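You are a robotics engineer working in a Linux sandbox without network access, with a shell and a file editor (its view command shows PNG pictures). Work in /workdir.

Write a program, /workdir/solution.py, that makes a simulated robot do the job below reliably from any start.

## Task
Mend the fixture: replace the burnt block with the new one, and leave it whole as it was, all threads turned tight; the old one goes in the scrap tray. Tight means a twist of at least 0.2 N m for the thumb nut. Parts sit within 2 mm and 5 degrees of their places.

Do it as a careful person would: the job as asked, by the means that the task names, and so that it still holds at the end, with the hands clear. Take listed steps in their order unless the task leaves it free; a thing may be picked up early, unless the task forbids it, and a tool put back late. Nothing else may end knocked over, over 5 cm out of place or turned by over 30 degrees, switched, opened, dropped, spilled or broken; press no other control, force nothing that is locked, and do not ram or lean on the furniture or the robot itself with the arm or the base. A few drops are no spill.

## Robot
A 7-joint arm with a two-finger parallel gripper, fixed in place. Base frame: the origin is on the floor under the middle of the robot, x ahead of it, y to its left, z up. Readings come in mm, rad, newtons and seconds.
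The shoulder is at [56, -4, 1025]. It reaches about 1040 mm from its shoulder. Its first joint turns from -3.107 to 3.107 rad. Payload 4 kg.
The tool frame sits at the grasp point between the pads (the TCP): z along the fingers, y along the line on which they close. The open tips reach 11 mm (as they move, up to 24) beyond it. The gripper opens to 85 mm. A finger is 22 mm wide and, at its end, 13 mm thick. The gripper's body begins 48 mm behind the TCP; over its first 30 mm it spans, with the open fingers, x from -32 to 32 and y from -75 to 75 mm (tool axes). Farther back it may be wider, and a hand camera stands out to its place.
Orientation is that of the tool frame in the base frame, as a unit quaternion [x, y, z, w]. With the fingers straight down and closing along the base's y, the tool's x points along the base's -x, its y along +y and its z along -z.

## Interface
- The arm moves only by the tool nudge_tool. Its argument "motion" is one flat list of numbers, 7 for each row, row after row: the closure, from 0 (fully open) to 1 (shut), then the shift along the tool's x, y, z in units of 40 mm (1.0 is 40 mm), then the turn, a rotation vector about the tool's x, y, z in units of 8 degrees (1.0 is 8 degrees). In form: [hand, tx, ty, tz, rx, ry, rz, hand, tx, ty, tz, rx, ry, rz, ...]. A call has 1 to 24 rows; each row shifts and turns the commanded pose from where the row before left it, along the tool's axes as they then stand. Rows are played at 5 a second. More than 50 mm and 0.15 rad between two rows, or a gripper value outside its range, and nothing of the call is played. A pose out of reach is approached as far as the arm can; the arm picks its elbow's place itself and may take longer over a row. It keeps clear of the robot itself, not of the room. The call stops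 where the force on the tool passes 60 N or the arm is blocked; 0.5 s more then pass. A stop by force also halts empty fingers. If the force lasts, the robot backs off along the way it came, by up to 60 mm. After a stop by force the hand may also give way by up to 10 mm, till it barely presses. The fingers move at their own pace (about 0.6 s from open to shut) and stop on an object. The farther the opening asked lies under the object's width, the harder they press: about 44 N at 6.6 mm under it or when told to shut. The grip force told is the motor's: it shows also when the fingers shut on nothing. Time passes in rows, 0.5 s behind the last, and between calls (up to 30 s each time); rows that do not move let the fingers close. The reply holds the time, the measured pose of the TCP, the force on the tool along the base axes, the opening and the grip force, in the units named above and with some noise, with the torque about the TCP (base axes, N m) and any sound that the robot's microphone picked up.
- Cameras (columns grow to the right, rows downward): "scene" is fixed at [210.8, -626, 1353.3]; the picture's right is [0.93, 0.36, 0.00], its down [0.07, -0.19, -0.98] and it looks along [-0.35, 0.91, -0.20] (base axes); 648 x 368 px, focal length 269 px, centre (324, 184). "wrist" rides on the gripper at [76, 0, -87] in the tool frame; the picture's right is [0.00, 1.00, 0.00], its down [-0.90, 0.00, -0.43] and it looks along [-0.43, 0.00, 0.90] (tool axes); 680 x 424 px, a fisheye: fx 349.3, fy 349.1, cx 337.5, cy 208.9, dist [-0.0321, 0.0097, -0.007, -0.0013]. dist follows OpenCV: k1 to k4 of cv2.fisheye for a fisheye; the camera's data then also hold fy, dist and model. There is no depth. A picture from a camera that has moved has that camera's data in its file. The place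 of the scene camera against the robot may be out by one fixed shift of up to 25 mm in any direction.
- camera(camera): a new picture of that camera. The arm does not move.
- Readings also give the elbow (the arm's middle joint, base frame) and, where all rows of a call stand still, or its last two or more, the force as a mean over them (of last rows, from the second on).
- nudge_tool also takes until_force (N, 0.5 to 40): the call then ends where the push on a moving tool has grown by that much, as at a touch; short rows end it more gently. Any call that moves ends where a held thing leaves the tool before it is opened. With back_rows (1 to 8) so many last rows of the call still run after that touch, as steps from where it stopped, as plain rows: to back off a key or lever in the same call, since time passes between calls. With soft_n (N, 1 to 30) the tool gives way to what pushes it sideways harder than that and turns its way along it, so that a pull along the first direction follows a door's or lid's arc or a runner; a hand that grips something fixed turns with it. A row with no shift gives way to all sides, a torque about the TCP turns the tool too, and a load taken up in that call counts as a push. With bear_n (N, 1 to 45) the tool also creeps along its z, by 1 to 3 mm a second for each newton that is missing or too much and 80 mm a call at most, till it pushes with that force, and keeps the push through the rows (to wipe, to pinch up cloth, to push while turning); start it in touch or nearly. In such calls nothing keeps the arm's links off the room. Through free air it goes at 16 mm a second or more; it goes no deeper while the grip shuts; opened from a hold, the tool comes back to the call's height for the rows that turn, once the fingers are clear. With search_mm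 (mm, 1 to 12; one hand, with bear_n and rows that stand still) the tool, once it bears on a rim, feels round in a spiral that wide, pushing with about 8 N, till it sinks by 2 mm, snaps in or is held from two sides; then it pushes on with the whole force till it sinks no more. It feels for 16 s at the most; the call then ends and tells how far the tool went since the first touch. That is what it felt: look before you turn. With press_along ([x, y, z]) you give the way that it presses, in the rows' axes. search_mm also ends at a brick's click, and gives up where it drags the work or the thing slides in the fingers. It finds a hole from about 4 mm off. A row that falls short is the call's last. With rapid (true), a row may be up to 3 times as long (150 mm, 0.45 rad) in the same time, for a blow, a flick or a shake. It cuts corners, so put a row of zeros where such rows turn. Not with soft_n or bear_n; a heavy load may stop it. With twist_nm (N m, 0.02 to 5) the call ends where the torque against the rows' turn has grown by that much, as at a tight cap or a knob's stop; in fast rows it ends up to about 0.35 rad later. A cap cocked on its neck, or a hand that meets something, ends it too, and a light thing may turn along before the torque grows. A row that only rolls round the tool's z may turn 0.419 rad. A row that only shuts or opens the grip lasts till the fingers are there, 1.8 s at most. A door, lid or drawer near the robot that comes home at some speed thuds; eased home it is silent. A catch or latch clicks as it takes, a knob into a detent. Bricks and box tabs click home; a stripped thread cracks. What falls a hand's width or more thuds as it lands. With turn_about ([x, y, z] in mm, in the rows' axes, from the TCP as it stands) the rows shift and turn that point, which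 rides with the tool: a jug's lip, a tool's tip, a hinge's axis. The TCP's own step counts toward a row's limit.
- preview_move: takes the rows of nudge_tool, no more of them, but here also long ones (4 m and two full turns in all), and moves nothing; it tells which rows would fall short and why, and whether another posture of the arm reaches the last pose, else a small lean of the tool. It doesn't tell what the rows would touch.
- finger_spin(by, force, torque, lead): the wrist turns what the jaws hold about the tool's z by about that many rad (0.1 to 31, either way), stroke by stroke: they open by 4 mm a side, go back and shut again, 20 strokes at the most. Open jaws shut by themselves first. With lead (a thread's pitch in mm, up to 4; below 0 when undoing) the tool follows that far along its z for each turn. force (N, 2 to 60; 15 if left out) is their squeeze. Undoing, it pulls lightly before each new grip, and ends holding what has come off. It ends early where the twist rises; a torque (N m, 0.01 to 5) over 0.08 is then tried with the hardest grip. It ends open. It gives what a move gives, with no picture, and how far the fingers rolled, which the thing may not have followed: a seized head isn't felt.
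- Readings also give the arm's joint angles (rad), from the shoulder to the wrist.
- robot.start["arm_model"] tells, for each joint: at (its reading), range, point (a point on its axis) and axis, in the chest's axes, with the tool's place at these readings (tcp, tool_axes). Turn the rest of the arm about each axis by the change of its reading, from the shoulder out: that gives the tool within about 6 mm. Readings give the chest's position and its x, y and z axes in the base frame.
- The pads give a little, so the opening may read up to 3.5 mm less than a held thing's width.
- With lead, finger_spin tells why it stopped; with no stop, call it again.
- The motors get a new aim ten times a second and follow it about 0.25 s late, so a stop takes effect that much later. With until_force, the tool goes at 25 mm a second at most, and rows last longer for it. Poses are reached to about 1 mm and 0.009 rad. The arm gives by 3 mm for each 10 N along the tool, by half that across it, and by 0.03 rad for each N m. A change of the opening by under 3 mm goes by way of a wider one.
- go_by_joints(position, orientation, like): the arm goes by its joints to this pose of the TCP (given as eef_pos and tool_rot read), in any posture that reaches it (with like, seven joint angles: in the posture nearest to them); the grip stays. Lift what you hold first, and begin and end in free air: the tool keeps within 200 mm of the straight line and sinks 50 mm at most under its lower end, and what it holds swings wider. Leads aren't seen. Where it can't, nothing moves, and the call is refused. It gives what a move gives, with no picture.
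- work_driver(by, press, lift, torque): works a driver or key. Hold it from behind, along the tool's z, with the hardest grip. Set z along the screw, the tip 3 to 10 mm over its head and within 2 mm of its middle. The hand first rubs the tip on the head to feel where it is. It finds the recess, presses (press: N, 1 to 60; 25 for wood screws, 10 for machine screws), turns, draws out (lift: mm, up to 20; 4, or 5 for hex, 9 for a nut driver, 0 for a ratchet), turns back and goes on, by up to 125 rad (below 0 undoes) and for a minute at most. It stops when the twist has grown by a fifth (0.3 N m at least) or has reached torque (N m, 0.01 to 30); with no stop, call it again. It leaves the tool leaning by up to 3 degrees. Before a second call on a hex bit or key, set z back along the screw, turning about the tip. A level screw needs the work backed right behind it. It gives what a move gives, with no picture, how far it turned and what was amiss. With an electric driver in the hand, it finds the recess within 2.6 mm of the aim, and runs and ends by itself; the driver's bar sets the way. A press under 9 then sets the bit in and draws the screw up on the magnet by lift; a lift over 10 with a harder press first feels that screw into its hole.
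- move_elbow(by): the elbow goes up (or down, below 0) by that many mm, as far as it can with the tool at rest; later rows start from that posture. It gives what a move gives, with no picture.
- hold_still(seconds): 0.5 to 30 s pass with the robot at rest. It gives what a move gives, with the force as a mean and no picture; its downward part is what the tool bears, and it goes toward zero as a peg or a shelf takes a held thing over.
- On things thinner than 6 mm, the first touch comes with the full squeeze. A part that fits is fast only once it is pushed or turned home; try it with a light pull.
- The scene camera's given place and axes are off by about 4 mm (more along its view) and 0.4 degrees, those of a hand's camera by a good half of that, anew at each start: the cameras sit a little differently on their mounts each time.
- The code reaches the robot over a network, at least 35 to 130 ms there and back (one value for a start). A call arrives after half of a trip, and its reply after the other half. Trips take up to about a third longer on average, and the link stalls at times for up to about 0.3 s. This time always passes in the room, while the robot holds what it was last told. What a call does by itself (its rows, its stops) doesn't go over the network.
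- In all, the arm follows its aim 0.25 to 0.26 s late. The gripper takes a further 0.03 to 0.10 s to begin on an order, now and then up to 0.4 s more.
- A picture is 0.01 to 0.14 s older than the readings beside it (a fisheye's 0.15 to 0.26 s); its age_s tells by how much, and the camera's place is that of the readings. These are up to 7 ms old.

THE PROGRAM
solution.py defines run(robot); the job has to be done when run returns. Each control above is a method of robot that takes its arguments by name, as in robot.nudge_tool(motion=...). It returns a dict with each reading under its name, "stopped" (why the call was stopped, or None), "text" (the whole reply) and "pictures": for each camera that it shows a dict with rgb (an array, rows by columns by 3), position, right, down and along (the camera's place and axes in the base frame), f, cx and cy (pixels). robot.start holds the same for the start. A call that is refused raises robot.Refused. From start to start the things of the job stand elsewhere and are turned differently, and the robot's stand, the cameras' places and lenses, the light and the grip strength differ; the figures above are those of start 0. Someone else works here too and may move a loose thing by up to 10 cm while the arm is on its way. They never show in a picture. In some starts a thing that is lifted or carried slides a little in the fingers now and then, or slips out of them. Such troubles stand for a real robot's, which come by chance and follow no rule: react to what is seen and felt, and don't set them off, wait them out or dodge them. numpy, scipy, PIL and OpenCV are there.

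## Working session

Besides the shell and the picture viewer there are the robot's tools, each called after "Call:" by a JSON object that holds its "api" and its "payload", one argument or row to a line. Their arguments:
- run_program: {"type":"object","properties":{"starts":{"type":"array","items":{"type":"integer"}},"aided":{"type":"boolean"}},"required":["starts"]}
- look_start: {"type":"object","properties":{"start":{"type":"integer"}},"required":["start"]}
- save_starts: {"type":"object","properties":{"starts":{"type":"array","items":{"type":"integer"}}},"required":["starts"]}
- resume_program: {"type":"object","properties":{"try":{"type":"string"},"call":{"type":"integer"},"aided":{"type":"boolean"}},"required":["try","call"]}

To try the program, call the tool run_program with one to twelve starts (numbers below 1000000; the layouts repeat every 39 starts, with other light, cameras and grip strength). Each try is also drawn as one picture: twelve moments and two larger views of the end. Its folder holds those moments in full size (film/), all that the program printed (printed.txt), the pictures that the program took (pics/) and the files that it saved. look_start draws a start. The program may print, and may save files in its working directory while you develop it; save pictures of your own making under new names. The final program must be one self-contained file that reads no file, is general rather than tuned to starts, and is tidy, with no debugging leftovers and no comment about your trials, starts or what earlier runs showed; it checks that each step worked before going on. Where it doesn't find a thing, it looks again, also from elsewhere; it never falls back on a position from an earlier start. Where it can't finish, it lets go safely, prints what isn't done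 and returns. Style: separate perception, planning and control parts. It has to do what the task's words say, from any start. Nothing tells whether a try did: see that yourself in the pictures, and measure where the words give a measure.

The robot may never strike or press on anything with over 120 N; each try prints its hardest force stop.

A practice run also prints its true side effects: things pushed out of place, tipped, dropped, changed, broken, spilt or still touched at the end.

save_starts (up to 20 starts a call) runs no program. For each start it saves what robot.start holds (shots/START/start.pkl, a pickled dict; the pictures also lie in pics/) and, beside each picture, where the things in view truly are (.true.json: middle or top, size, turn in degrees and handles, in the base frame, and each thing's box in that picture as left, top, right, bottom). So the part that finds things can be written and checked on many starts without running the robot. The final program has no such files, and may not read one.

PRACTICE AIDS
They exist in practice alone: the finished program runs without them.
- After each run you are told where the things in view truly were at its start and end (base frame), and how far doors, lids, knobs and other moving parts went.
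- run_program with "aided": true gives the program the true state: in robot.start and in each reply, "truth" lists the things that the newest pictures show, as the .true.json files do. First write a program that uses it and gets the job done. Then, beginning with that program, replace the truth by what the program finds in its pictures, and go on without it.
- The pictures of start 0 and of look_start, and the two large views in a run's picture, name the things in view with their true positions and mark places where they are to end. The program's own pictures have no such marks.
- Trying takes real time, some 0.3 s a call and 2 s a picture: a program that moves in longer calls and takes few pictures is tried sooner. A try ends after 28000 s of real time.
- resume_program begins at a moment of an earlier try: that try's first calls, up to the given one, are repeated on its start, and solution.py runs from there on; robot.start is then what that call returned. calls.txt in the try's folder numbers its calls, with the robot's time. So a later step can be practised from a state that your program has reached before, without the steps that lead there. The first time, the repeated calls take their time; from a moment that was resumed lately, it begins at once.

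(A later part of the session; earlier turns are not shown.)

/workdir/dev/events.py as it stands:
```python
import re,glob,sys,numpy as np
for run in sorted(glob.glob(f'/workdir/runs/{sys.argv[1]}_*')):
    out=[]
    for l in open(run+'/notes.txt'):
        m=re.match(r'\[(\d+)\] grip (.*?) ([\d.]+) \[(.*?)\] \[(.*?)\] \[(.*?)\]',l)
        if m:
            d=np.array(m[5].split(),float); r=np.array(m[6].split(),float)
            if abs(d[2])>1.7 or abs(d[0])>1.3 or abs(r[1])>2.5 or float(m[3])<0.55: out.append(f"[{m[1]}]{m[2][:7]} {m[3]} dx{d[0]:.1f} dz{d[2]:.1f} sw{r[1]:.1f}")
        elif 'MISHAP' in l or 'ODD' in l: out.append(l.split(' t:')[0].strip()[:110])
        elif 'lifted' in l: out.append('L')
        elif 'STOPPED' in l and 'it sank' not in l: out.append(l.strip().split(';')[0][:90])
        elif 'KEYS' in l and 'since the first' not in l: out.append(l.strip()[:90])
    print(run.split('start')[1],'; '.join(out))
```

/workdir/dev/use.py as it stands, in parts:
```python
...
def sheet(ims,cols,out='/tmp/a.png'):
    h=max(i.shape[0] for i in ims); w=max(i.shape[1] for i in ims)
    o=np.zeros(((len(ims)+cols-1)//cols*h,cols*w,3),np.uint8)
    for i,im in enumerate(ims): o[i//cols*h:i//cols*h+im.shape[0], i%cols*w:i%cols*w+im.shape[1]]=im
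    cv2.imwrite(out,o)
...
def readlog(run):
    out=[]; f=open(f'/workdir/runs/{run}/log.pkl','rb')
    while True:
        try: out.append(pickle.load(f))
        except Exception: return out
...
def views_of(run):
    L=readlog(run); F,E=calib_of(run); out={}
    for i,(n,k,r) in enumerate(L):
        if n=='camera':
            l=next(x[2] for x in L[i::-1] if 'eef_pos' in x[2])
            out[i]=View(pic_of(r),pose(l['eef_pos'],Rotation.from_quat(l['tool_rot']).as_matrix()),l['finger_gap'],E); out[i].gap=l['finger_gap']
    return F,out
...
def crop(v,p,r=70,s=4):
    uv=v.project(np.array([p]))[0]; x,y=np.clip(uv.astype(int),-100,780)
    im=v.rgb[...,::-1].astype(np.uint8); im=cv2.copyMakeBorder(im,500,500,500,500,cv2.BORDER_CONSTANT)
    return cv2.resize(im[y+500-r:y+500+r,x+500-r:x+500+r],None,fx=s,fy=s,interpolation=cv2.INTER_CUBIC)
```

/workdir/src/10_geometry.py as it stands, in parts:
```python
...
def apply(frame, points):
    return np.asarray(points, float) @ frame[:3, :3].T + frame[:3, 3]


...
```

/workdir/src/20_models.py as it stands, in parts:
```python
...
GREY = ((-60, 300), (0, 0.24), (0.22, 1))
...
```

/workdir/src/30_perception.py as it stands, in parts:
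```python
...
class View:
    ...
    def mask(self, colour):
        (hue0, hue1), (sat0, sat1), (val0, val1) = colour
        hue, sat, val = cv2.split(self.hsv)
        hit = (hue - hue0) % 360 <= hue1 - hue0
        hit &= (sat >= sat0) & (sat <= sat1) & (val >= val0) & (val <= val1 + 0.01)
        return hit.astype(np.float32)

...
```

```bash
cd /workdir; ls runs/017_start47 runs/017_start48; tail -30 runs/017_start47/notes.txt | cut -c1-300; echo ======; tail -30 runs/017_start48/notes.txt | cut -c1-300
```

```text
runs/017_start47:
calls.txt
film
film.png
log.pkl
notes.txt
pics
printed.txt
solution.py

runs/017_start48:
calls.txt
film
film.png
log.pkl
notes.txt
pics
printed.txt
solution.py
[128] turn 270 False (45.3,0.1,50.1 yaw -113.4 tilt 0.1) [-0.5, 0.4, -1.6] [-0.02, 0.09, -0.02] 39.00
[134] turn 270 False (46.1,0.4,51.0 yaw -113.4 tilt 0.5) [-1.1, -0.1, -0.2] [0.0, 0.02, 0.01] 38.80
[140] grip right thumb nut 0.99 [-0.2  -0.37 30.01] [-0.42 -0.37 -0.66] [0.01 0.89 0.  ]
[141] hover (36.2,88.6,2.2 yaw -0.1 tilt 0.1) [-0.4, 0.8, 0.1]
[144] grip right thumb nut 0.88 [ 0.12 -0.66 30.17] [ 0.31 -0.29  0.15] [-0.    0.03  0.  ]
[144] lowered (36.7,87.9,0.9 yaw -0.1 tilt 0.2) [0.1, -0.5, -1.1]
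[148] spot right thumb nut as expected 0.94 (36.8,88.5,0.1 yaw -0.1 tilt 0.0)
[148] STEP take off the clamp plate 305.40
[152] spot clamp plate as expected 0.88 (0.3,-0.3,6.3 yaw 0.1 tilt 0.1)
[159] pick clamp plate (0.7,0.6,27.9 yaw -179.5 tilt 0.5) 36.30 38.10
[161] STOPPED stopped in row 1: the held thing left the tool; the commanded pose is now the measured one
[165] MISHAP the clamp plate left the fingers t: 324.2 | eef_pos: [312.4, 638.7, 830.0] | tool_rot: [0.384, 0.923, -0.001, 0.002] | wrist_force: [-1.0, 1.0, 0.7] | mean force: [-0.29, -0.11, -0.04] | moment: [0.02, 0.01, 0.02] | finger_gap: 27.9 | grip_force: 0.1 
[171] spot clamp plate [(0.13, '(-5.5,52.2,0.0 yaw -2.3 tilt 0.0)'), (0.28, '(-4.6,-8.2,0.0 yaw 179.9 tilt 0.0)'), (0.18, '(-35.4,-4.7,0.0 yaw -179.9 tilt 0.0)')]
[174] spot clamp plate [(0.15, '(-5.1,50.2,0.0 yaw 0.0 tilt 0.0)'), (0.5, '(-4.1,-6.3,0.1 yaw 179.6 tilt 0.0)')]
[177] spot clamp plate [(0.16, '(-5.0,51.9,0.0 yaw 1.7 tilt 0.0)'), (0.66, '(3.5,-1.9,0.0 yaw -179.9 tilt 0.0)')]
[181] spot clamp plate [(0.26, '(2.0,-2.2,0.1 yaw 179.9 tilt 0.0)'), (0.34, '(-14.7,-2.2,-0.0 yaw -180.0 tilt 0.0)'), (0.29, '(16.1,-2.2,0.0 yaw 179.9 tilt 0.0)')]
[184] spot clamp plate [(0.42, '(4.6,-2.7,0.1 yaw -179.2 tilt 0.0)'), (0.39, '(-4.3,-3.2,0.1 yaw -180.0 tilt 0.0)')]
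[187] spot clamp plate [(0.66, '(3.3,-1.8,-0.0 yaw -179.8 tilt 0.0)'), (0.65, '(3.3,-1.9,-0.0 yaw -179.8 tilt 0.0)')]
[190] spot clamp plate [(0.27, '(2.2,-2.1,0.0 yaw 179.9 tilt 0.0)'), (0.33, '(-2.6,1.9,0.1 yaw -180.0 tilt 0.0)'), (0.31, '(-34.5,1.9,0.0 yaw 180.0 tilt 0.0)')]
[193] spot clamp plate [(0.41, '(4.6,-2.6,0.1 yaw -179.1 tilt 0.0)'), (0.37, '(-4.7,-3.1,0.1 yaw -179.9 tilt 0.0)')]
[196] spot clamp plate [(0.69, '(3.0,-2.1,-0.0 yaw -179.7 tilt 0.0)'), (0.69, '(3.0,-2.1,-0.0 yaw -179.7 tilt 0.0)')]
[199] spot clamp plate [(0.26, '(3.4,-2.1,0.1 yaw 179.9 tilt 0.0)'), (0.36, '(-13.8,-2.1,0.0 yaw 180.0 tilt 0.0)'), (0.29, '(15.4,-2.2,-0.0 yaw 179.9 tilt 0.0)')]
[203] spot clamp plate [(0.4, '(4.3,-2.4,0.1 yaw -179.2 tilt 0.0)'), (0.38, '(-4.8,-2.9,0.1 yaw -179.9 tilt 0.0)')]
[207] spot clamp plate [(0.68, '(3.6,-2.1,-0.0 yaw -179.8 tilt 0.0)'), (0.68, '(3.6,-2.1,-0.0 yaw -179.8 tilt 0.0)')]
[210] spot clamp plate [(0.26, '(2.3,-2.4,-0.0 yaw 179.8 tilt 0.0)'), (0.37, '(-14.4,-2.3,-0.0 yaw -180.0 tilt 0.0)'), (0.28, '(15.9,-2.4,-0.1 yaw 179.8 tilt 0.0)')]
[214] spot clamp plate [(0.4, '(4.7,-0.4,0.0 yaw -179.9 tilt 0.0)'), (0.39, '(-4.7,-0.4,0.0 yaw -179.7 tilt 0.0)')]
[217] spot clamp plate [(0.69, '(3.5,-2.0,-0.1 yaw -179.7 tilt 0.0)'), (0.69, '(3.5,-2.0,-0.0 yaw -179.7 tilt 0.0)')]
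[221] spot clamp plate [(0.26, '(2.8,-2.2,0.0 yaw 179.9 tilt 0.0)'), (0.36, '(-2.4,-2.2,0.1 yaw 180.0 tilt 0.0)'), (0.33, '(-34.5,1.8,0.0 yaw 180.0 tilt 0.0)')]
[224] spot clamp plate [(0.39, '(4.5,-2.5,0.1 yaw -179.2 tilt 0.0)'), (0.39, '(-4.4,-3.0,0.1 yaw -180.0 tilt 0.0)')]
[227] spot clamp plate [(0.7, '(3.2,-2.0,-0.0 yaw -179.7 tilt 0.0)'), (0.7, '(3.2,-2.0,-0.0 yaw -179.7 tilt 0.0)')]
======
[233] spot clamp plate [(0.4, '(-0.5,-0.2,-0.0 yaw -0.1 tilt 0.0)'), (0.26, '(365.6,268.0,-35.0 yaw 90.4 tilt 0.0)'), (0.25, '(365.3,354.1,-35.0 yaw 90.3 tilt 0.0)'), (0.37, '(19.9,6.6,0.0 yaw -179.8 tilt 0.0)')]
[236] spot clamp plate [(0.43, '(2.1,-2.4,0.0 yaw 2.1 tilt 0.0)'), (0.39, '(-424.2,277.1,-35.0 yaw 138.3 tilt 0.0)'), (0.4, '(-402.0,257.1,-35.0 yaw 138.1 tilt 0.0)'), (0.27, '(-382.8,229.3,-35.0 yaw 132.8 tilt 0.0)')]
[239] spot clamp plate [(0.44, '(2.7,-2.7,-0.0 yaw 0.5 tilt 0.0)'), (0.56, '(5.0,12.9,-0.0 yaw 178.3 tilt 0.0)')]
[242] spot clamp plate [(0.35, '(6.1,11.0,0.0 yaw 179.0 tilt 0.0)'), (0.34, '(6.6,11.0,0.0 yaw 179.0 tilt 0.0)'), (0.29, '(40.1,10.4,-0.0 yaw 179.0 tilt 0.0)')]
[246] spot clamp plate [(0.36, '(5.4,11.3,-0.0 yaw 179.0 tilt 0.0)'), (0.35, '(5.6,11.3,0.0 yaw 179.1 tilt 0.0)')]
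[249] spot clamp plate [(0.48, '(5.0,11.8,0.0 yaw 179.1 tilt 0.0)'), (0.49, '(5.3,11.8,0.0 yaw 179.1 tilt 0.0)')]
[252] spot clamp plate [(0.52, '(4.9,11.0,0.0 yaw 179.0 tilt 0.0)'), (0.0, '(-186.0,-88.1,-35.0 yaw -179.7 tilt 0.0)'), (0.27, '(365.9,269.8,-35.0 yaw 90.6 tilt 0.0)'), (0.32, '(14.5,13.2,-0.0 yaw -177.8 tilt 0.0)')]
[255] spot clamp plate [(0.56, '(5.4,11.0,0.0 yaw 179.1 tilt 0.0)'), (0.37, '(-417.7,272.3,-35.0 yaw 138.3 tilt 0.0)'), (0.41, '(-401.2,249.9,-35.0 yaw 138.6 tilt 0.0)'), (0.25, '(-382.3,229.6,-35.0 yaw 128.9 tilt 0.0)')]
[259] spot clamp plate [(0.4, '(6.1,10.8,0.0 yaw 178.9 tilt 0.0)'), (0.41, '(7.1,10.7,0.1 yaw 178.9 tilt 0.0)'), (0.28, '(-29.0,11.5,0.0 yaw 178.8 tilt 0.0)')]
[262] spot clamp plate [(0.33, '(5.3,11.1,-0.0 yaw 179.1 tilt 0.1)'), (0.0, '(446.0,-63.6,-35.0 yaw 112.8 tilt 0.0)'), (0.36, '(5.4,11.1,0.0 yaw 179.1 tilt 0.0)')]
[266] spot clamp plate [(0.51, '(5.3,11.9,0.0 yaw 179.1 tilt 0.0)'), (0.51, '(5.8,11.9,0.0 yaw 179.2 tilt 0.0)')]
[270] spot clamp plate [(0.51, '(5.0,11.0,0.0 yaw 179.0 tilt 0.0)'), (0.09, '(372.0,363.3,-35.0 yaw 117.4 tilt 0.0)'), (0.33, '(14.3,10.8,-0.0 yaw 179.1 tilt 0.0)')]
[273] spot clamp plate [(0.54, '(5.3,11.0,0.0 yaw 179.1 tilt 0.0)'), (0.37, '(-419.8,270.0,-35.0 yaw 138.7 tilt 0.0)'), (0.37, '(-400.8,253.1,-35.0 yaw 138.6 tilt 0.0)'), (0.26, '(-387.8,233.8,-35.0 yaw 132.2 tilt 0.0)')]
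[276] spot clamp plate [(0.61, '(5.3,12.8,0.0 yaw 178.3 tilt 0.1)'), (0.59, '(5.4,12.8,-0.0 yaw 178.3 tilt 0.0)')]
[279] spot clamp plate [(0.36, '(6.4,11.2,0.0 yaw 179.0 tilt 0.1)'), (0.35, '(6.4,11.2,0.0 yaw 179.0 tilt 0.0)'), (0.26, '(32.3,10.7,-0.0 yaw 179.0 tilt 0.0)')]
[283] spot clamp plate [(0.38, '(5.2,15.8,-0.0 yaw 178.9 tilt 0.1)'), (0.37, '(5.1,11.4,0.0 yaw 179.0 tilt 0.0)')]
[287] spot clamp plate [(0.46, '(5.8,11.8,0.0 yaw 179.1 tilt 0.1)'), (0.46, '(4.8,11.9,0.0 yaw 179.2 tilt 0.0)')]
[290] spot clamp plate [(0.53, '(5.0,10.7,0.0 yaw 179.1 tilt 0.1)'), (0.0, '(-188.1,-88.1,-35.0 yaw -179.7 tilt 0.0)'), (0.27, '(365.4,268.3,-35.0 yaw 90.4 tilt 0.0)'), (0.31, '(19.1,10.5,-0.0 yaw 179.0 tilt 0.0)')]
[293] spot clamp plate [(0.59, '(5.5,11.0,0.0 yaw 179.1 tilt 0.1)'), (0.37, '(-424.4,275.8,-35.0 yaw 138.6 tilt 0.0)'), (0.45, '(-403.5,249.6,-35.0 yaw 138.9 tilt 0.0)'), (0.27, '(-383.3,230.1,-35.0 yaw 131.1 tilt 0.0)')]
[296] spot clamp plate [(0.39, '(6.5,10.9,0.0 yaw 179.0 tilt 0.1)'), (0.38, '(6.6,10.9,0.0 yaw 179.1 tilt 0.0)')]
[299] spot clamp plate [(0.35, '(5.3,11.1,0.1 yaw 179.0 tilt 0.1)'), (0.34, '(5.3,11.0,0.0 yaw 179.0 tilt 0.0)')]
[303] spot clamp plate [(0.46, '(5.2,12.0,0.1 yaw 179.1 tilt 0.1)'), (0.45, '(5.6,12.0,0.0 yaw 179.0 tilt 0.0)')]
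[306] spot clamp plate [(0.53, '(5.0,11.0,0.1 yaw 179.1 tilt 0.1)'), (0.32, '(18.9,10.8,-0.0 yaw 179.1 tilt 0.0)')]
[309] spot clamp plate [(0.58, '(5.3,11.0,0.1 yaw 179.0 tilt 0.1)'), (0.37, '(-421.1,273.0,-35.0 yaw 138.6 tilt 0.0)'), (0.42, '(-402.1,248.6,-35.0 yaw 138.9 tilt 0.0)'), (0.3, '(-385.1,229.9,-35.0 yaw 132.9 tilt 0.0)')]
[312] spot clamp plate [(0.4, '(6.5,11.0,0.1 yaw 179.1 tilt 0.1)'), (0.4, '(6.5,11.0,0.1 yaw 179.1 tilt 0.0)')]
[316] spot clamp plate [(0.36, '(5.5,11.2,0.1 yaw 179.1 tilt 0.1)'), (0.36, '(5.5,11.2,0.0 yaw 179.1 tilt 0.0)')]
[320] spot clamp plate [(0.46, '(5.1,12.0,0.1 yaw 179.1 tilt 0.1)'), (0.45, '(4.9,12.0,0.0 yaw 179.2 tilt 0.0)')]
[324] spot clamp plate [(0.51, '(4.6,11.1,0.1 yaw 179.0 tilt 0.1)'), (0.28, '(365.7,271.3,-35.0 yaw 90.6 tilt 0.0)'), (0.41, '(20.6,6.7,0.0 yaw -180.0 tilt 0.0)')]
[328] spot clamp plate [(0.53, '(5.4,10.9,0.1 yaw 179.1 tilt 0.1)'), (0.38, '(-421.3,274.3,-35.0 yaw 138.3 tilt 0.0)'), (0.38, '(-400.3,255.4,-35.0 yaw 138.1 tilt 0.0)'), (0.25, '(-385.3,233.5,-35.0 yaw 131.3 tilt 0.0)')]
[332] spot clamp plate [(0.58, '(4.7,12.6,0.0 yaw 178.3 tilt 0.1)'), (0.56, '(6.2,12.5,-0.0 yaw 179.6 tilt 0.1)')]
```

```bash
cd /workdir; cat > /tmp/v.py <<'E'
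exec(open('/workdir/dev/use.py').read())
F,V=views_of('017_start48')
ks=sorted(V); print(ks)
sel=[k for k in ks if k>=140][:9]
ims=[cv2.putText(V[k].rgb[...,::-1].astype(np.uint8).copy(),str(k),(10,30),0,1,(0,255,0),2) for k in sel]
sheet(ims,3)
E
python3 /tmp/v.py; grep -n "" runs/017_start48/notes.txt | sed -n 30,50p | cut -c1-250
```

```text
[2, 6, 10, 14, 17, 20, 23, 27, 30, 71, 75, 79, 121, 125, 129, 133, 143, 148, 152, 156, 165, 169, 173, 178, 182, 192, 200, 204, 208, 217, 222, 226, 230, 233, 236, 239, 242, 246, 249, 252, 255, 259, 262, 266, 270, 273, 276, 279, 283, 287, 290, 293, 296, 299, 303, 306, 309, 312, 316, 320, 324, 328, 332]
30:[122] hover (36.1,88.6,2.3 yaw -0.1 tilt 0.2) [-0.3, 0.0, -1.6]
31:[125] grip right thumb nut 0.84 [ 0.93 -0.3  29.57] [ 0.25 -0.41 -0.84] [-0.04  0.19  0.  ]
32:[125] lowered (36.1,88.3,1.2 yaw -0.1 tilt 0.1) [-0.2, -0.2, 0.4]
33:[129] spot right thumb nut as expected 0.90 (36.3,89.1,0.1 yaw -0.1 tilt 0.0)
34:[129] STEP take off the clamp plate 274.10
35:[133] spot clamp plate as expected 0.93 (0.3,-0.3,5.9 yaw 0.0 tilt 0.1)
36:[137] pick clamp plate (0.0,-0.2,26.7 yaw 180.0 tilt 0.2) 36.00 35.80
37:[143] grip clamp plate 0.91 [-0.37 -0.18 20.48] [-0.04 -0.18 -0.28] [ 0.03 -0.54  0.08]
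38:[144] hover (-0.5,49.2,9.8 yaw -0.2 tilt 0.4) [0.8, -0.7, -0.3]
39:[148] grip clamp plate 0.95 [-0.28 -0.36 20.67] [ 0.08 -0.17  0.2 ] [ 0.03 -0.06 -0.07]
40:[148] lowered (-0.4,49.5,7.5 yaw -0.3 tilt 0.4) [0.2, -0.2, 0.8]
41:[152] spot clamp plate as expected 1.00 (-0.3,49.6,7.1 yaw -0.3 tilt 0.1)
42:[152] STEP put the burnt block in the scrap tray 299.40
43:[156] spot burnt block [(0.78, '(0.4,-0.2,-0.1 yaw 0.1 tilt 0.0)'), (0.78, '(0.4,-0.2,-0.1 yaw -179.9 tilt 0.0)'), (0.35, '(17.7,-0.2,-0.0 yaw -179.9 tilt 0.0)'), (0.38, '(-16.7,-0.2,0.0 yaw -180.0 tilt 0.0)')]
44:[160] pick burnt block (0.4,0.4,33.1 yaw 180.0 tilt 0.2) 17.90 36.00
45:[165] tray (264.8,68.5,-35.0 yaw -172.2 tilt 0.0)
46:[169] grip burnt block 0.91 [ 0.23 -0.62 32.9 ] [ 0.05 -0.62 -0.27] [-0.04  0.02 -0.07]
47:[170] hover (264.2,67.9,-27.9 yaw -29.0 tilt 0.2) [1.0, 0.0, 0.0]
48:[173] grip burnt block 0.90 [ 0.03 -0.42 32.65] [-0.2   0.2  -0.25] [-0.01 -0.06  0.16]
49:[173] lowered (265.0,67.8,-30.8 yaw -29.2 tilt 0.2) [0.7, -1.0, 0.7]
50:[178] tray (266.9,69.2,-35.0 yaw -172.2 tilt 0.0)
```

View /tmp/a.png

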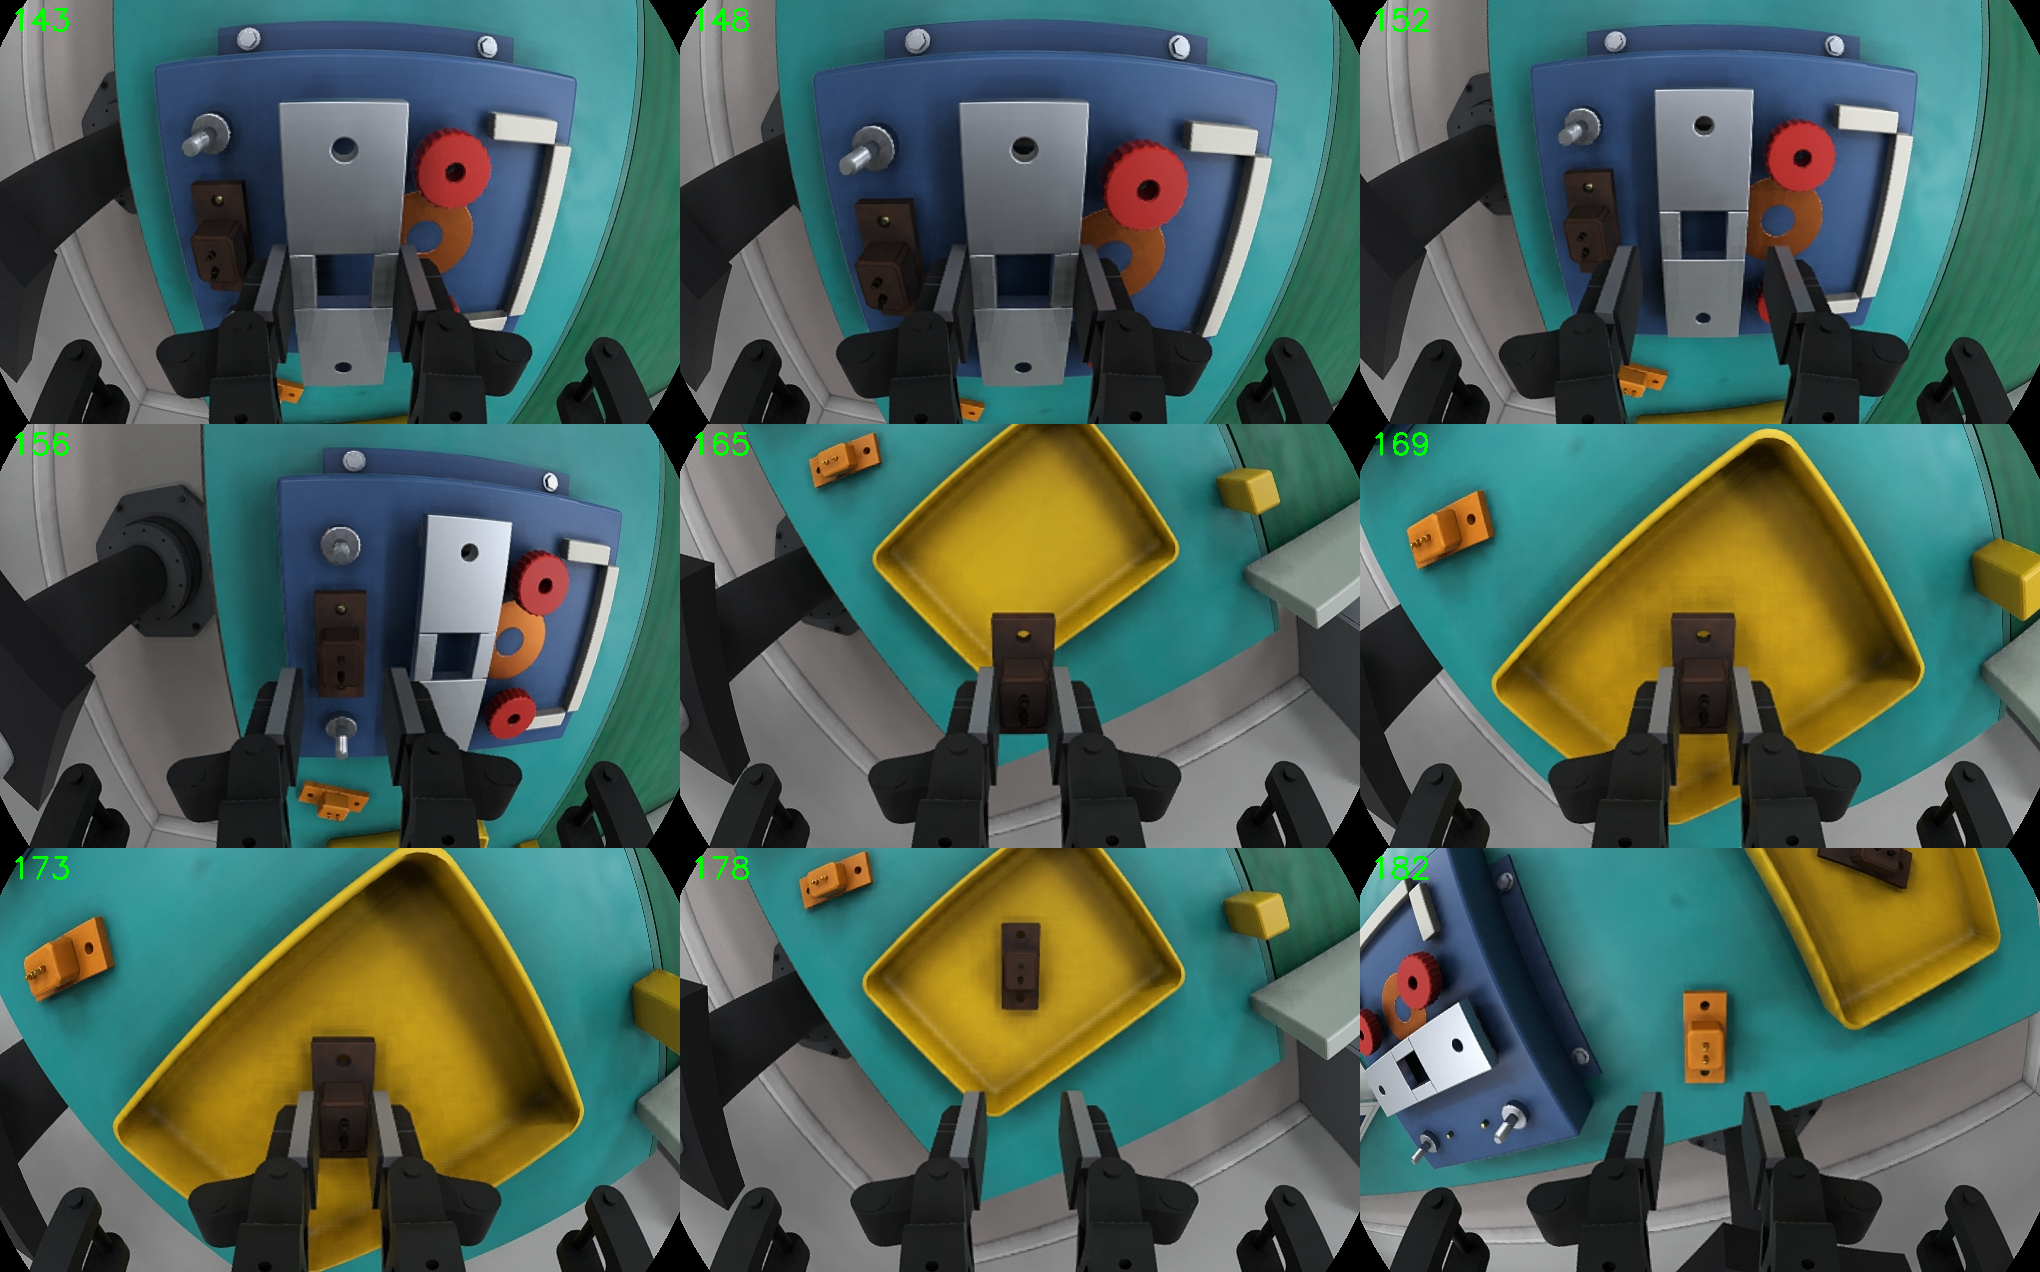

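```bash
cd /workdir; cat > /tmp/v.py <<'E'
exec(open('/workdir/dev/use.py').read())
F,V=views_of('017_start48')
ims=[cv2.putText(V[k].rgb[...,::-1].astype(np.uint8).copy(),str(k),(10,30),0,1,(0,255,0),2) for k in (217,222,226,230)]
F,V=views_of('017_start47')
ims+=[cv2.putText(V[k].rgb[...,::-1].astype(np.uint8).copy(),str(k),(10,30),0,1,(0,255,0),2) for k in (171,174)]
sheet(ims,3)
E
python3 /tmp/v.py; grep -n "" runs/017_start48/notes.txt | sed -n 60,72p | cut -c1-300; cat runs/017_start48/printed.txt | tail -20 | cut -c1-600
```

```text
60:[204] STEP put the clamp plate back 361.60
61:[208] spot clamp plate as expected 1.00 (-0.4,49.8,7.2 yaw -0.3 tilt 0.0)
62:[211] pick clamp plate (-0.0,49.7,28.7 yaw -0.4 tilt 0.4) 36.10 35.50
63:[217] MISHAP the clamp plate left the fingers t: 375.4 | eef_pos: [277.6, 461.3, 844.9] | tool_rot: [0.923, -0.385, -0.002, -0.003] | wrist_force: [0.3, 0.2, -0.4] | mean force: [0.16, -0.03, -0.06] | moment: [0.0, 0.01, 0.01] | finger_gap: 26.9 | grip_force: 0.0 
64:[222] spot clamp plate [(0.2, '(-0.2,-0.3,0.1 yaw 0.9 tilt 0.0)'), (0.3, '(4.1,10.8,0.0 yaw 179.1 tilt 0.0)')]
65:[226] spot clamp plate [(0.25, '(2.2,-1.0,0.1 yaw 3.1 tilt 0.0)'), (0.0, '(264.7,-86.0,-35.0 yaw -179.7 tilt 0.0)'), (0.0, '(225.5,-85.1,-35.0 yaw -179.7 tilt 0.0)'), (0.36, '(5.6,11.0,0.1 yaw 179.0 tilt 0.0)')]
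66:[230] spot clamp plate [(0.45, '(0.2,0.4,0.0 yaw -0.4 tilt 0.0)'), (0.48, '(5.1,11.9,0.0 yaw 179.1 tilt 0.0)')]
67:[233] spot clamp plate [(0.4, '(-0.5,-0.2,-0.0 yaw -0.1 tilt 0.0)'), (0.26, '(365.6,268.0,-35.0 yaw 90.4 tilt 0.0)'), (0.25, '(365.3,354.1,-35.0 yaw 90.3 tilt 0.0)'), (0.37, '(19.9,6.6,0.0 yaw -179.8 tilt 0.0)')]
68:[236] spot clamp plate [(0.43, '(2.1,-2.4,0.0 yaw 2.1 tilt 0.0)'), (0.39, '(-424.2,277.1,-35.0 yaw 138.3 tilt 0.0)'), (0.4, '(-402.0,257.1,-35.0 yaw 138.1 tilt 0.0)'), (0.27, '(-382.8,229.3,-35.0 yaw 132.8 tilt 0.0)')]
69:[239] spot clamp plate [(0.44, '(2.7,-2.7,-0.0 yaw 0.5 tilt 0.0)'), (0.56, '(5.0,12.9,-0.0 yaw 178.3 tilt 0.0)')]
70:[242] spot clamp plate [(0.35, '(6.1,11.0,0.0 yaw 179.0 tilt 0.0)'), (0.34, '(6.6,11.0,0.0 yaw 179.0 tilt 0.0)'), (0.29, '(40.1,10.4,-0.0 yaw 179.0 tilt 0.0)')]
71:[246] spot clamp plate [(0.36, '(5.4,11.3,-0.0 yaw 179.0 tilt 0.0)'), (0.35, '(5.6,11.3,0.0 yaw 179.1 tilt 0.0)')]
72:[249] spot clamp plate [(0.48, '(5.0,11.8,0.0 yaw 179.1 tilt 0.0)'), (0.49, '(5.3,11.8,0.0 yaw 179.1 tilt 0.0)')]
Stopped: the clamp plate could not be made out from near by. Not done: put the clamp plate back; screw on the left thumb nut; screw on the right thumb nut; tighten the left thumb nut; tighten the right thumb nut; confirm that all parts are in their places.
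```

View /tmp/a.png

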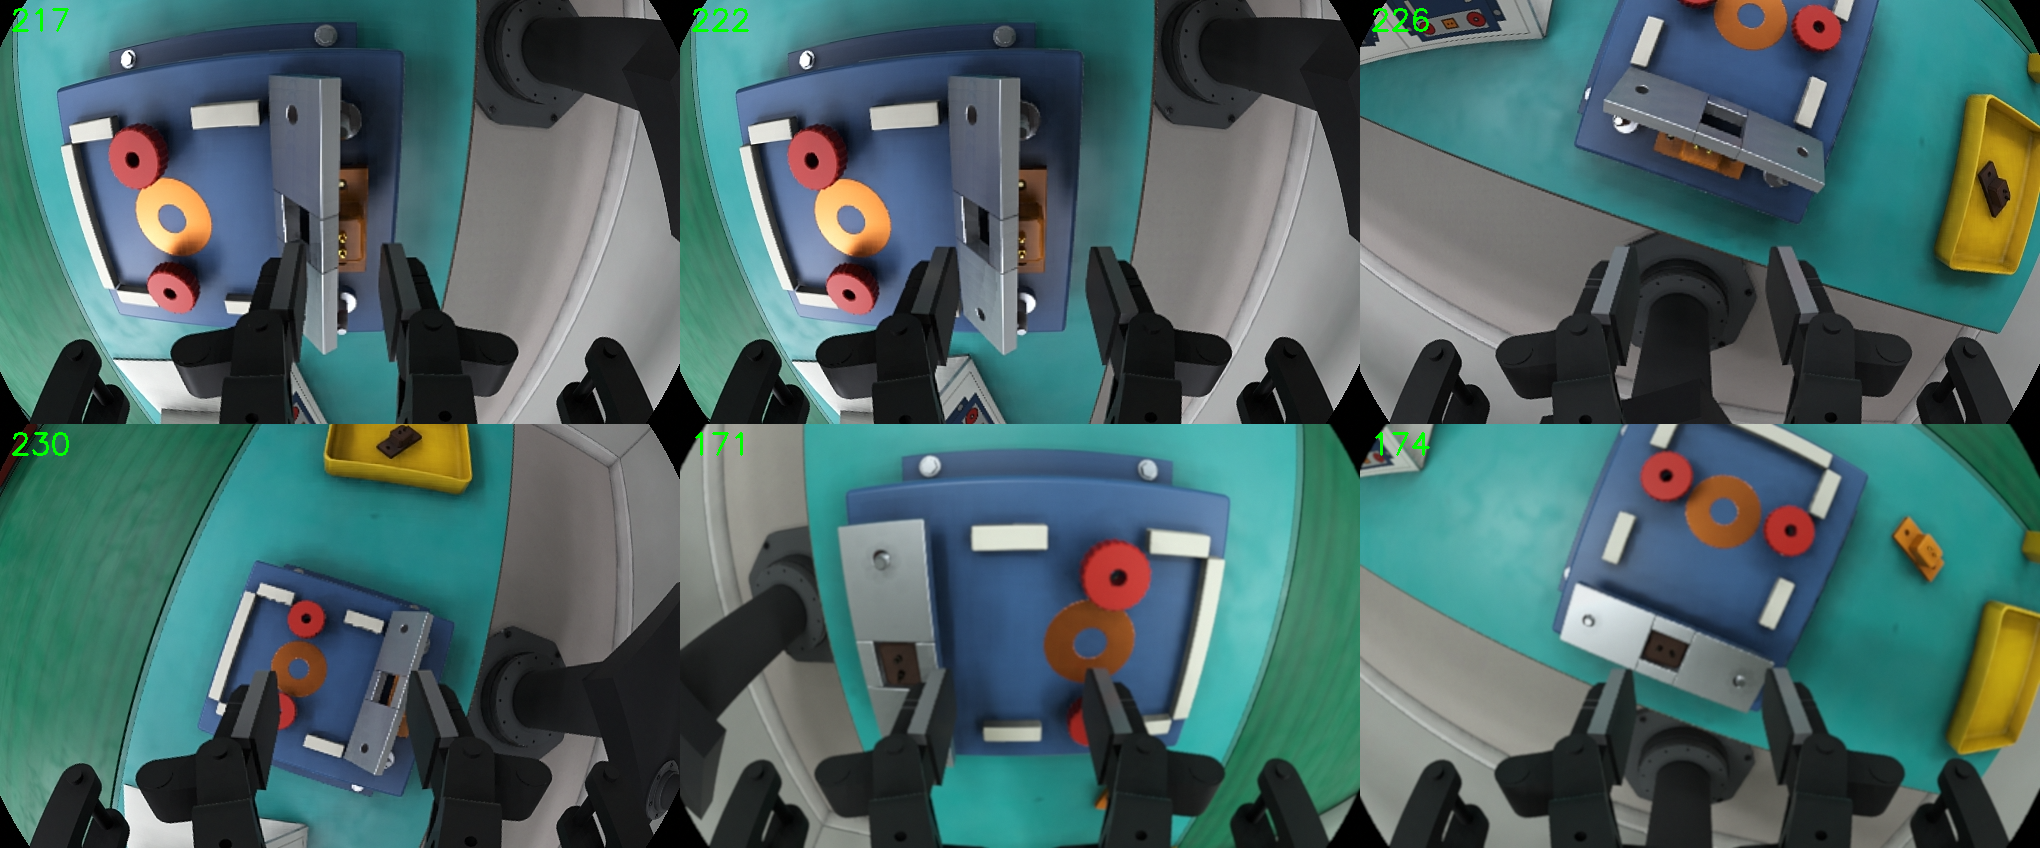

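```bash
cd /workdir; python3 dev/events.py 017; python3 dev/events.py 018; python3 dev/events.py 013; cat > /tmp/v.py <<'E'
exec(open('/workdir/dev/use.py').read())
for run in ['017_start47','017_start48','017_start75']+['018_start%d'%s for s in (47,48,50,66,75)]:
    L=readlog(run); prev=None
    for i,(n,k,r) in enumerate(L):
        if 'finger_gap' not in r: continue
        if prev is not None and n=='nudge_tool':
            c=k['motion'][0]
            if prev[1]['grip_force']>20 and c>=pc-1e-6 and prev[1]['finger_gap']-r['finger_gap']>3:
                print(run,i)
                for j in range(i-3,i+2):
                    q=L[j][2]
                    if 'eef_pos' in q: print('   ',j,L[j][0],len(L[j][1].get('motion',[]))//7,q['t'],q['eef_pos'],q['finger_gap'],q['grip_force'],(q['stopped'] or '')[:50], [x for x in q if 'sound' in x or 'hear' in x])
        if n=='nudge_tool': pc=k['motion'][0]
        prev=(i,r)
E
python3 /tmp/v.py
```

```text
47 [161] STOPPED stopped in row 1: the held thing left the tool; [165] MISHAP the clamp plate left the fingers
48 [71]left th 0.89 dx0.2 dz-4.2 sw0.4; [217] MISHAP the clamp plate left the fingers
55 [78]left th 0.98 dx-0.3 dz-3.4 sw0.7; [137]right t 0.84 dx0.1 dz-3.9 sw0.2
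56 [137]right t 0.91 dx0.3 dz-2.0 sw0.4
57 [145]right t 0.99 dx0.2 dz-1.9 sw0.8
59 
66 [74]left th 0.97 dx0.2 dz-2.8 sw0.4; [131]right t 0.91 dx0.2 dz-2.5 sw0.5; [179]burnt b 0.83 dx-0.0 dz4.5 sw0.1
69 [267]left th 0.49 dx0.0 dz0.9 sw0.1
70 [154]right t 0.89 dx-0.2 dz-1.9 sw0.5
71 [85]left th 0.94 dx0.0 dz-2.7 sw1.2; [141]right t 0.95 dx0.2 dz-2.2 sw1.1
75 [77]left th 0.90 dx-0.1 dz-1.8 sw1.0; [138]right t 0.96 dx0.1 dz-1.7 sw0.9; [160] STOPPED stopped in row 1: the held thing left the tool; [164] MISHAP the clamp plate left the fingers; [186]clamp p 0.89 dx1.3 dz-5.6 sw-0.5
83 [135]right t 0.94 dx0.4 dz-2.0 sw0.2
47 [35] MISHAP the new block is not between the fingers 50.60; L; L; L; L; L; L; L; L; L
48 L; L; L; L; L; L; L; L; L; L; [274] MISHAP the new block left the fingers 305.90
50 L; L; [72] MISHAP the new block left the fingers 84.50; L; [91] MISHAP the new block left the fingers 102.60; L; L; L; L; L; L; L
66 L; L; L; L; L; L; L; L; L; [250]new blo 0.98 dx-0.2 dz2.5 sw0.3; L
75 L; L; [79]new blo 0.91 dx-0.1 dz3.3 sw-0.3; L; L; L; [151]new blo 1.00 dx-0.4 dz2.5 sw-0.2; L; L; L; L; L
35 
40 
42 [7] KEYS {'out of reach, approached as far as the arm can': "row 6 (row 6: the arm would m; [210]burnt b 0.52 dx1.1 dz0.3 sw2.1
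44 
48 [210] MISHAP the new block did not go down; [215]new blo 0.74 dx1.4 dz0.2 sw-2.4; [222] MISHAP the new block did not go down; [227]new blo 0.63 dx1.6 dz0.2 sw-1.5; [234] MISHAP the new block did not go down; [239]new blo 0.74 dx1.4 dz0.1 sw-2.4; [251] MISHAP the new block did not go down; [261] MISHAP the new block did not go down; [270] MISHAP the new block did not go down
50 [182] STOPPED stopped in row 9: the held thing left the tool; [182] MISHAP stopped in row 9: the held thing left the tool; the commanded pose is now the measured one; [208]burnt b 0.59 dx1.6 dz0.2 sw0.5
017_start47 160
    157 nudge_tool 2 315.8 [277.9, 601.8, 812.0] 47.7 0.2  []
    158 nudge_tool 2 316.8 [279.1, 603.0, 812.5] 47.7 0.1  []
    159 nudge_tool 1 318.3 [278.9, 602.8, 812.5] 36.3 38.1  []
    160 nudge_tool 6 320.1 [278.1, 604.0, 834.9] 25.4 0.0  []
    161 nudge_tool 1 320.9 [278.1, 603.9, 834.7] 27.9 0.0 stopped in row 1: the held thing left the tool; th []
017_start48 214
    211 nudge_tool 1 369.2 [312.5, 496.7, 813.8] 36.1 35.5  []
    212 nudge_tool 6 371.0 [312.3, 496.7, 835.7] 36.1 35.2  []
    213 nudge_tool 1 371.9 [312.2, 496.5, 844.7] 36.1 35.2  []
    214 nudge_tool 2 373.1 [277.4, 461.0, 844.8] 26.9 0.1  []
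    215 hold_still 0 374.2 [277.6, 461.4, 844.9] 26.9 0.1  []
017_start75 159
    156 nudge_tool 2 317.1 [136.6, 603.0, 812.1] 47.1 0.0  []
    157 nudge_tool 2 318.1 [136.7, 603.1, 812.2] 47.1 0.1  []
    158 nudge_tool 1 319.6 [136.7, 603.1, 812.2] 35.8 37.6  []
    159 nudge_tool 6 321.6 [136.6, 602.5, 834.8] 25.4 0.0  []
    160 nudge_tool 1 322.6 [136.5, 602.3, 841.4] 27.3 0.1 stopped in row 1: the held thing left the tool; th []
018_start48 272
    270 nudge_tool 2 302.6 [343.0, 348.3, 838.2] 17.8 43.4  []
    271 nudge_tool 2 303.7 [381.8, 349.1, 838.4] 17.8 42.4  []
    272 nudge_tool 2 304.7 [382.9, 348.5, 799.2] 6.4 3.3  []
    273 hold_still 0 305.9 [382.7, 348.6, 799.8] 0.3 32.9  []
018_start50 70
    67 nudge_tool 2 80.1 [413.8, 582.1, 780.5] 28.6 0.1  []
    68 nudge_tool 2 81.0 [412.6, 581.8, 781.7] 28.6 0.0  []
    69 nudge_tool 1 82.0 [412.6, 581.8, 781.6] 18.0 38.9  []
    70 nudge_tool 4 83.5 [413.0, 581.9, 794.7] 3.4 34.5  []
    71 hold_still 0 84.5 [413.0, 581.9, 794.7] 3.4 34.3  []
018_start50 89
    86 nudge_tool 2 98.3 [413.2, 580.8, 780.6] 28.6 0.0  []
    87 nudge_tool 2 99.3 [413.6, 581.9, 780.7] 28.6 0.0  []
    88 nudge_tool 1 100.2 [413.6, 581.8, 780.5] 18.0 39.3  []
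    89 nudge_tool 4 101.6 [414.4, 582.4, 795.0] 3.2 33.4  []
    90 hold_still 0 102.6 [414.3, 582.2, 795.0] 3.2 34.2  []
```

```bash
cd /workdir; cat > /tmp/v.py <<'E'
exec(open('/workdir/dev/use.py').read())
ims=[]
for run,ks in (('017_start48',(222,226,230,233,236,239)),('017_start47',(171,174,177))):
    F,V=views_of(run)
    for k in ks:
        v=V[k]; p=apply(F,(0,10,15))
        a=crop(v,p,130,1.25)
        keep=v.rgb.copy(); v.rgb=np.dstack([v.mask(((-60,300),(0,0.33),(0.2,1))),v.mask(GREY),v.mask(GREY)])*255
        ims.append(np.hstack([a,crop(v,p,130,1.25)]))
sheet(ims,3)
E
python3 /tmp/v.py
```

```text
(no output)
```

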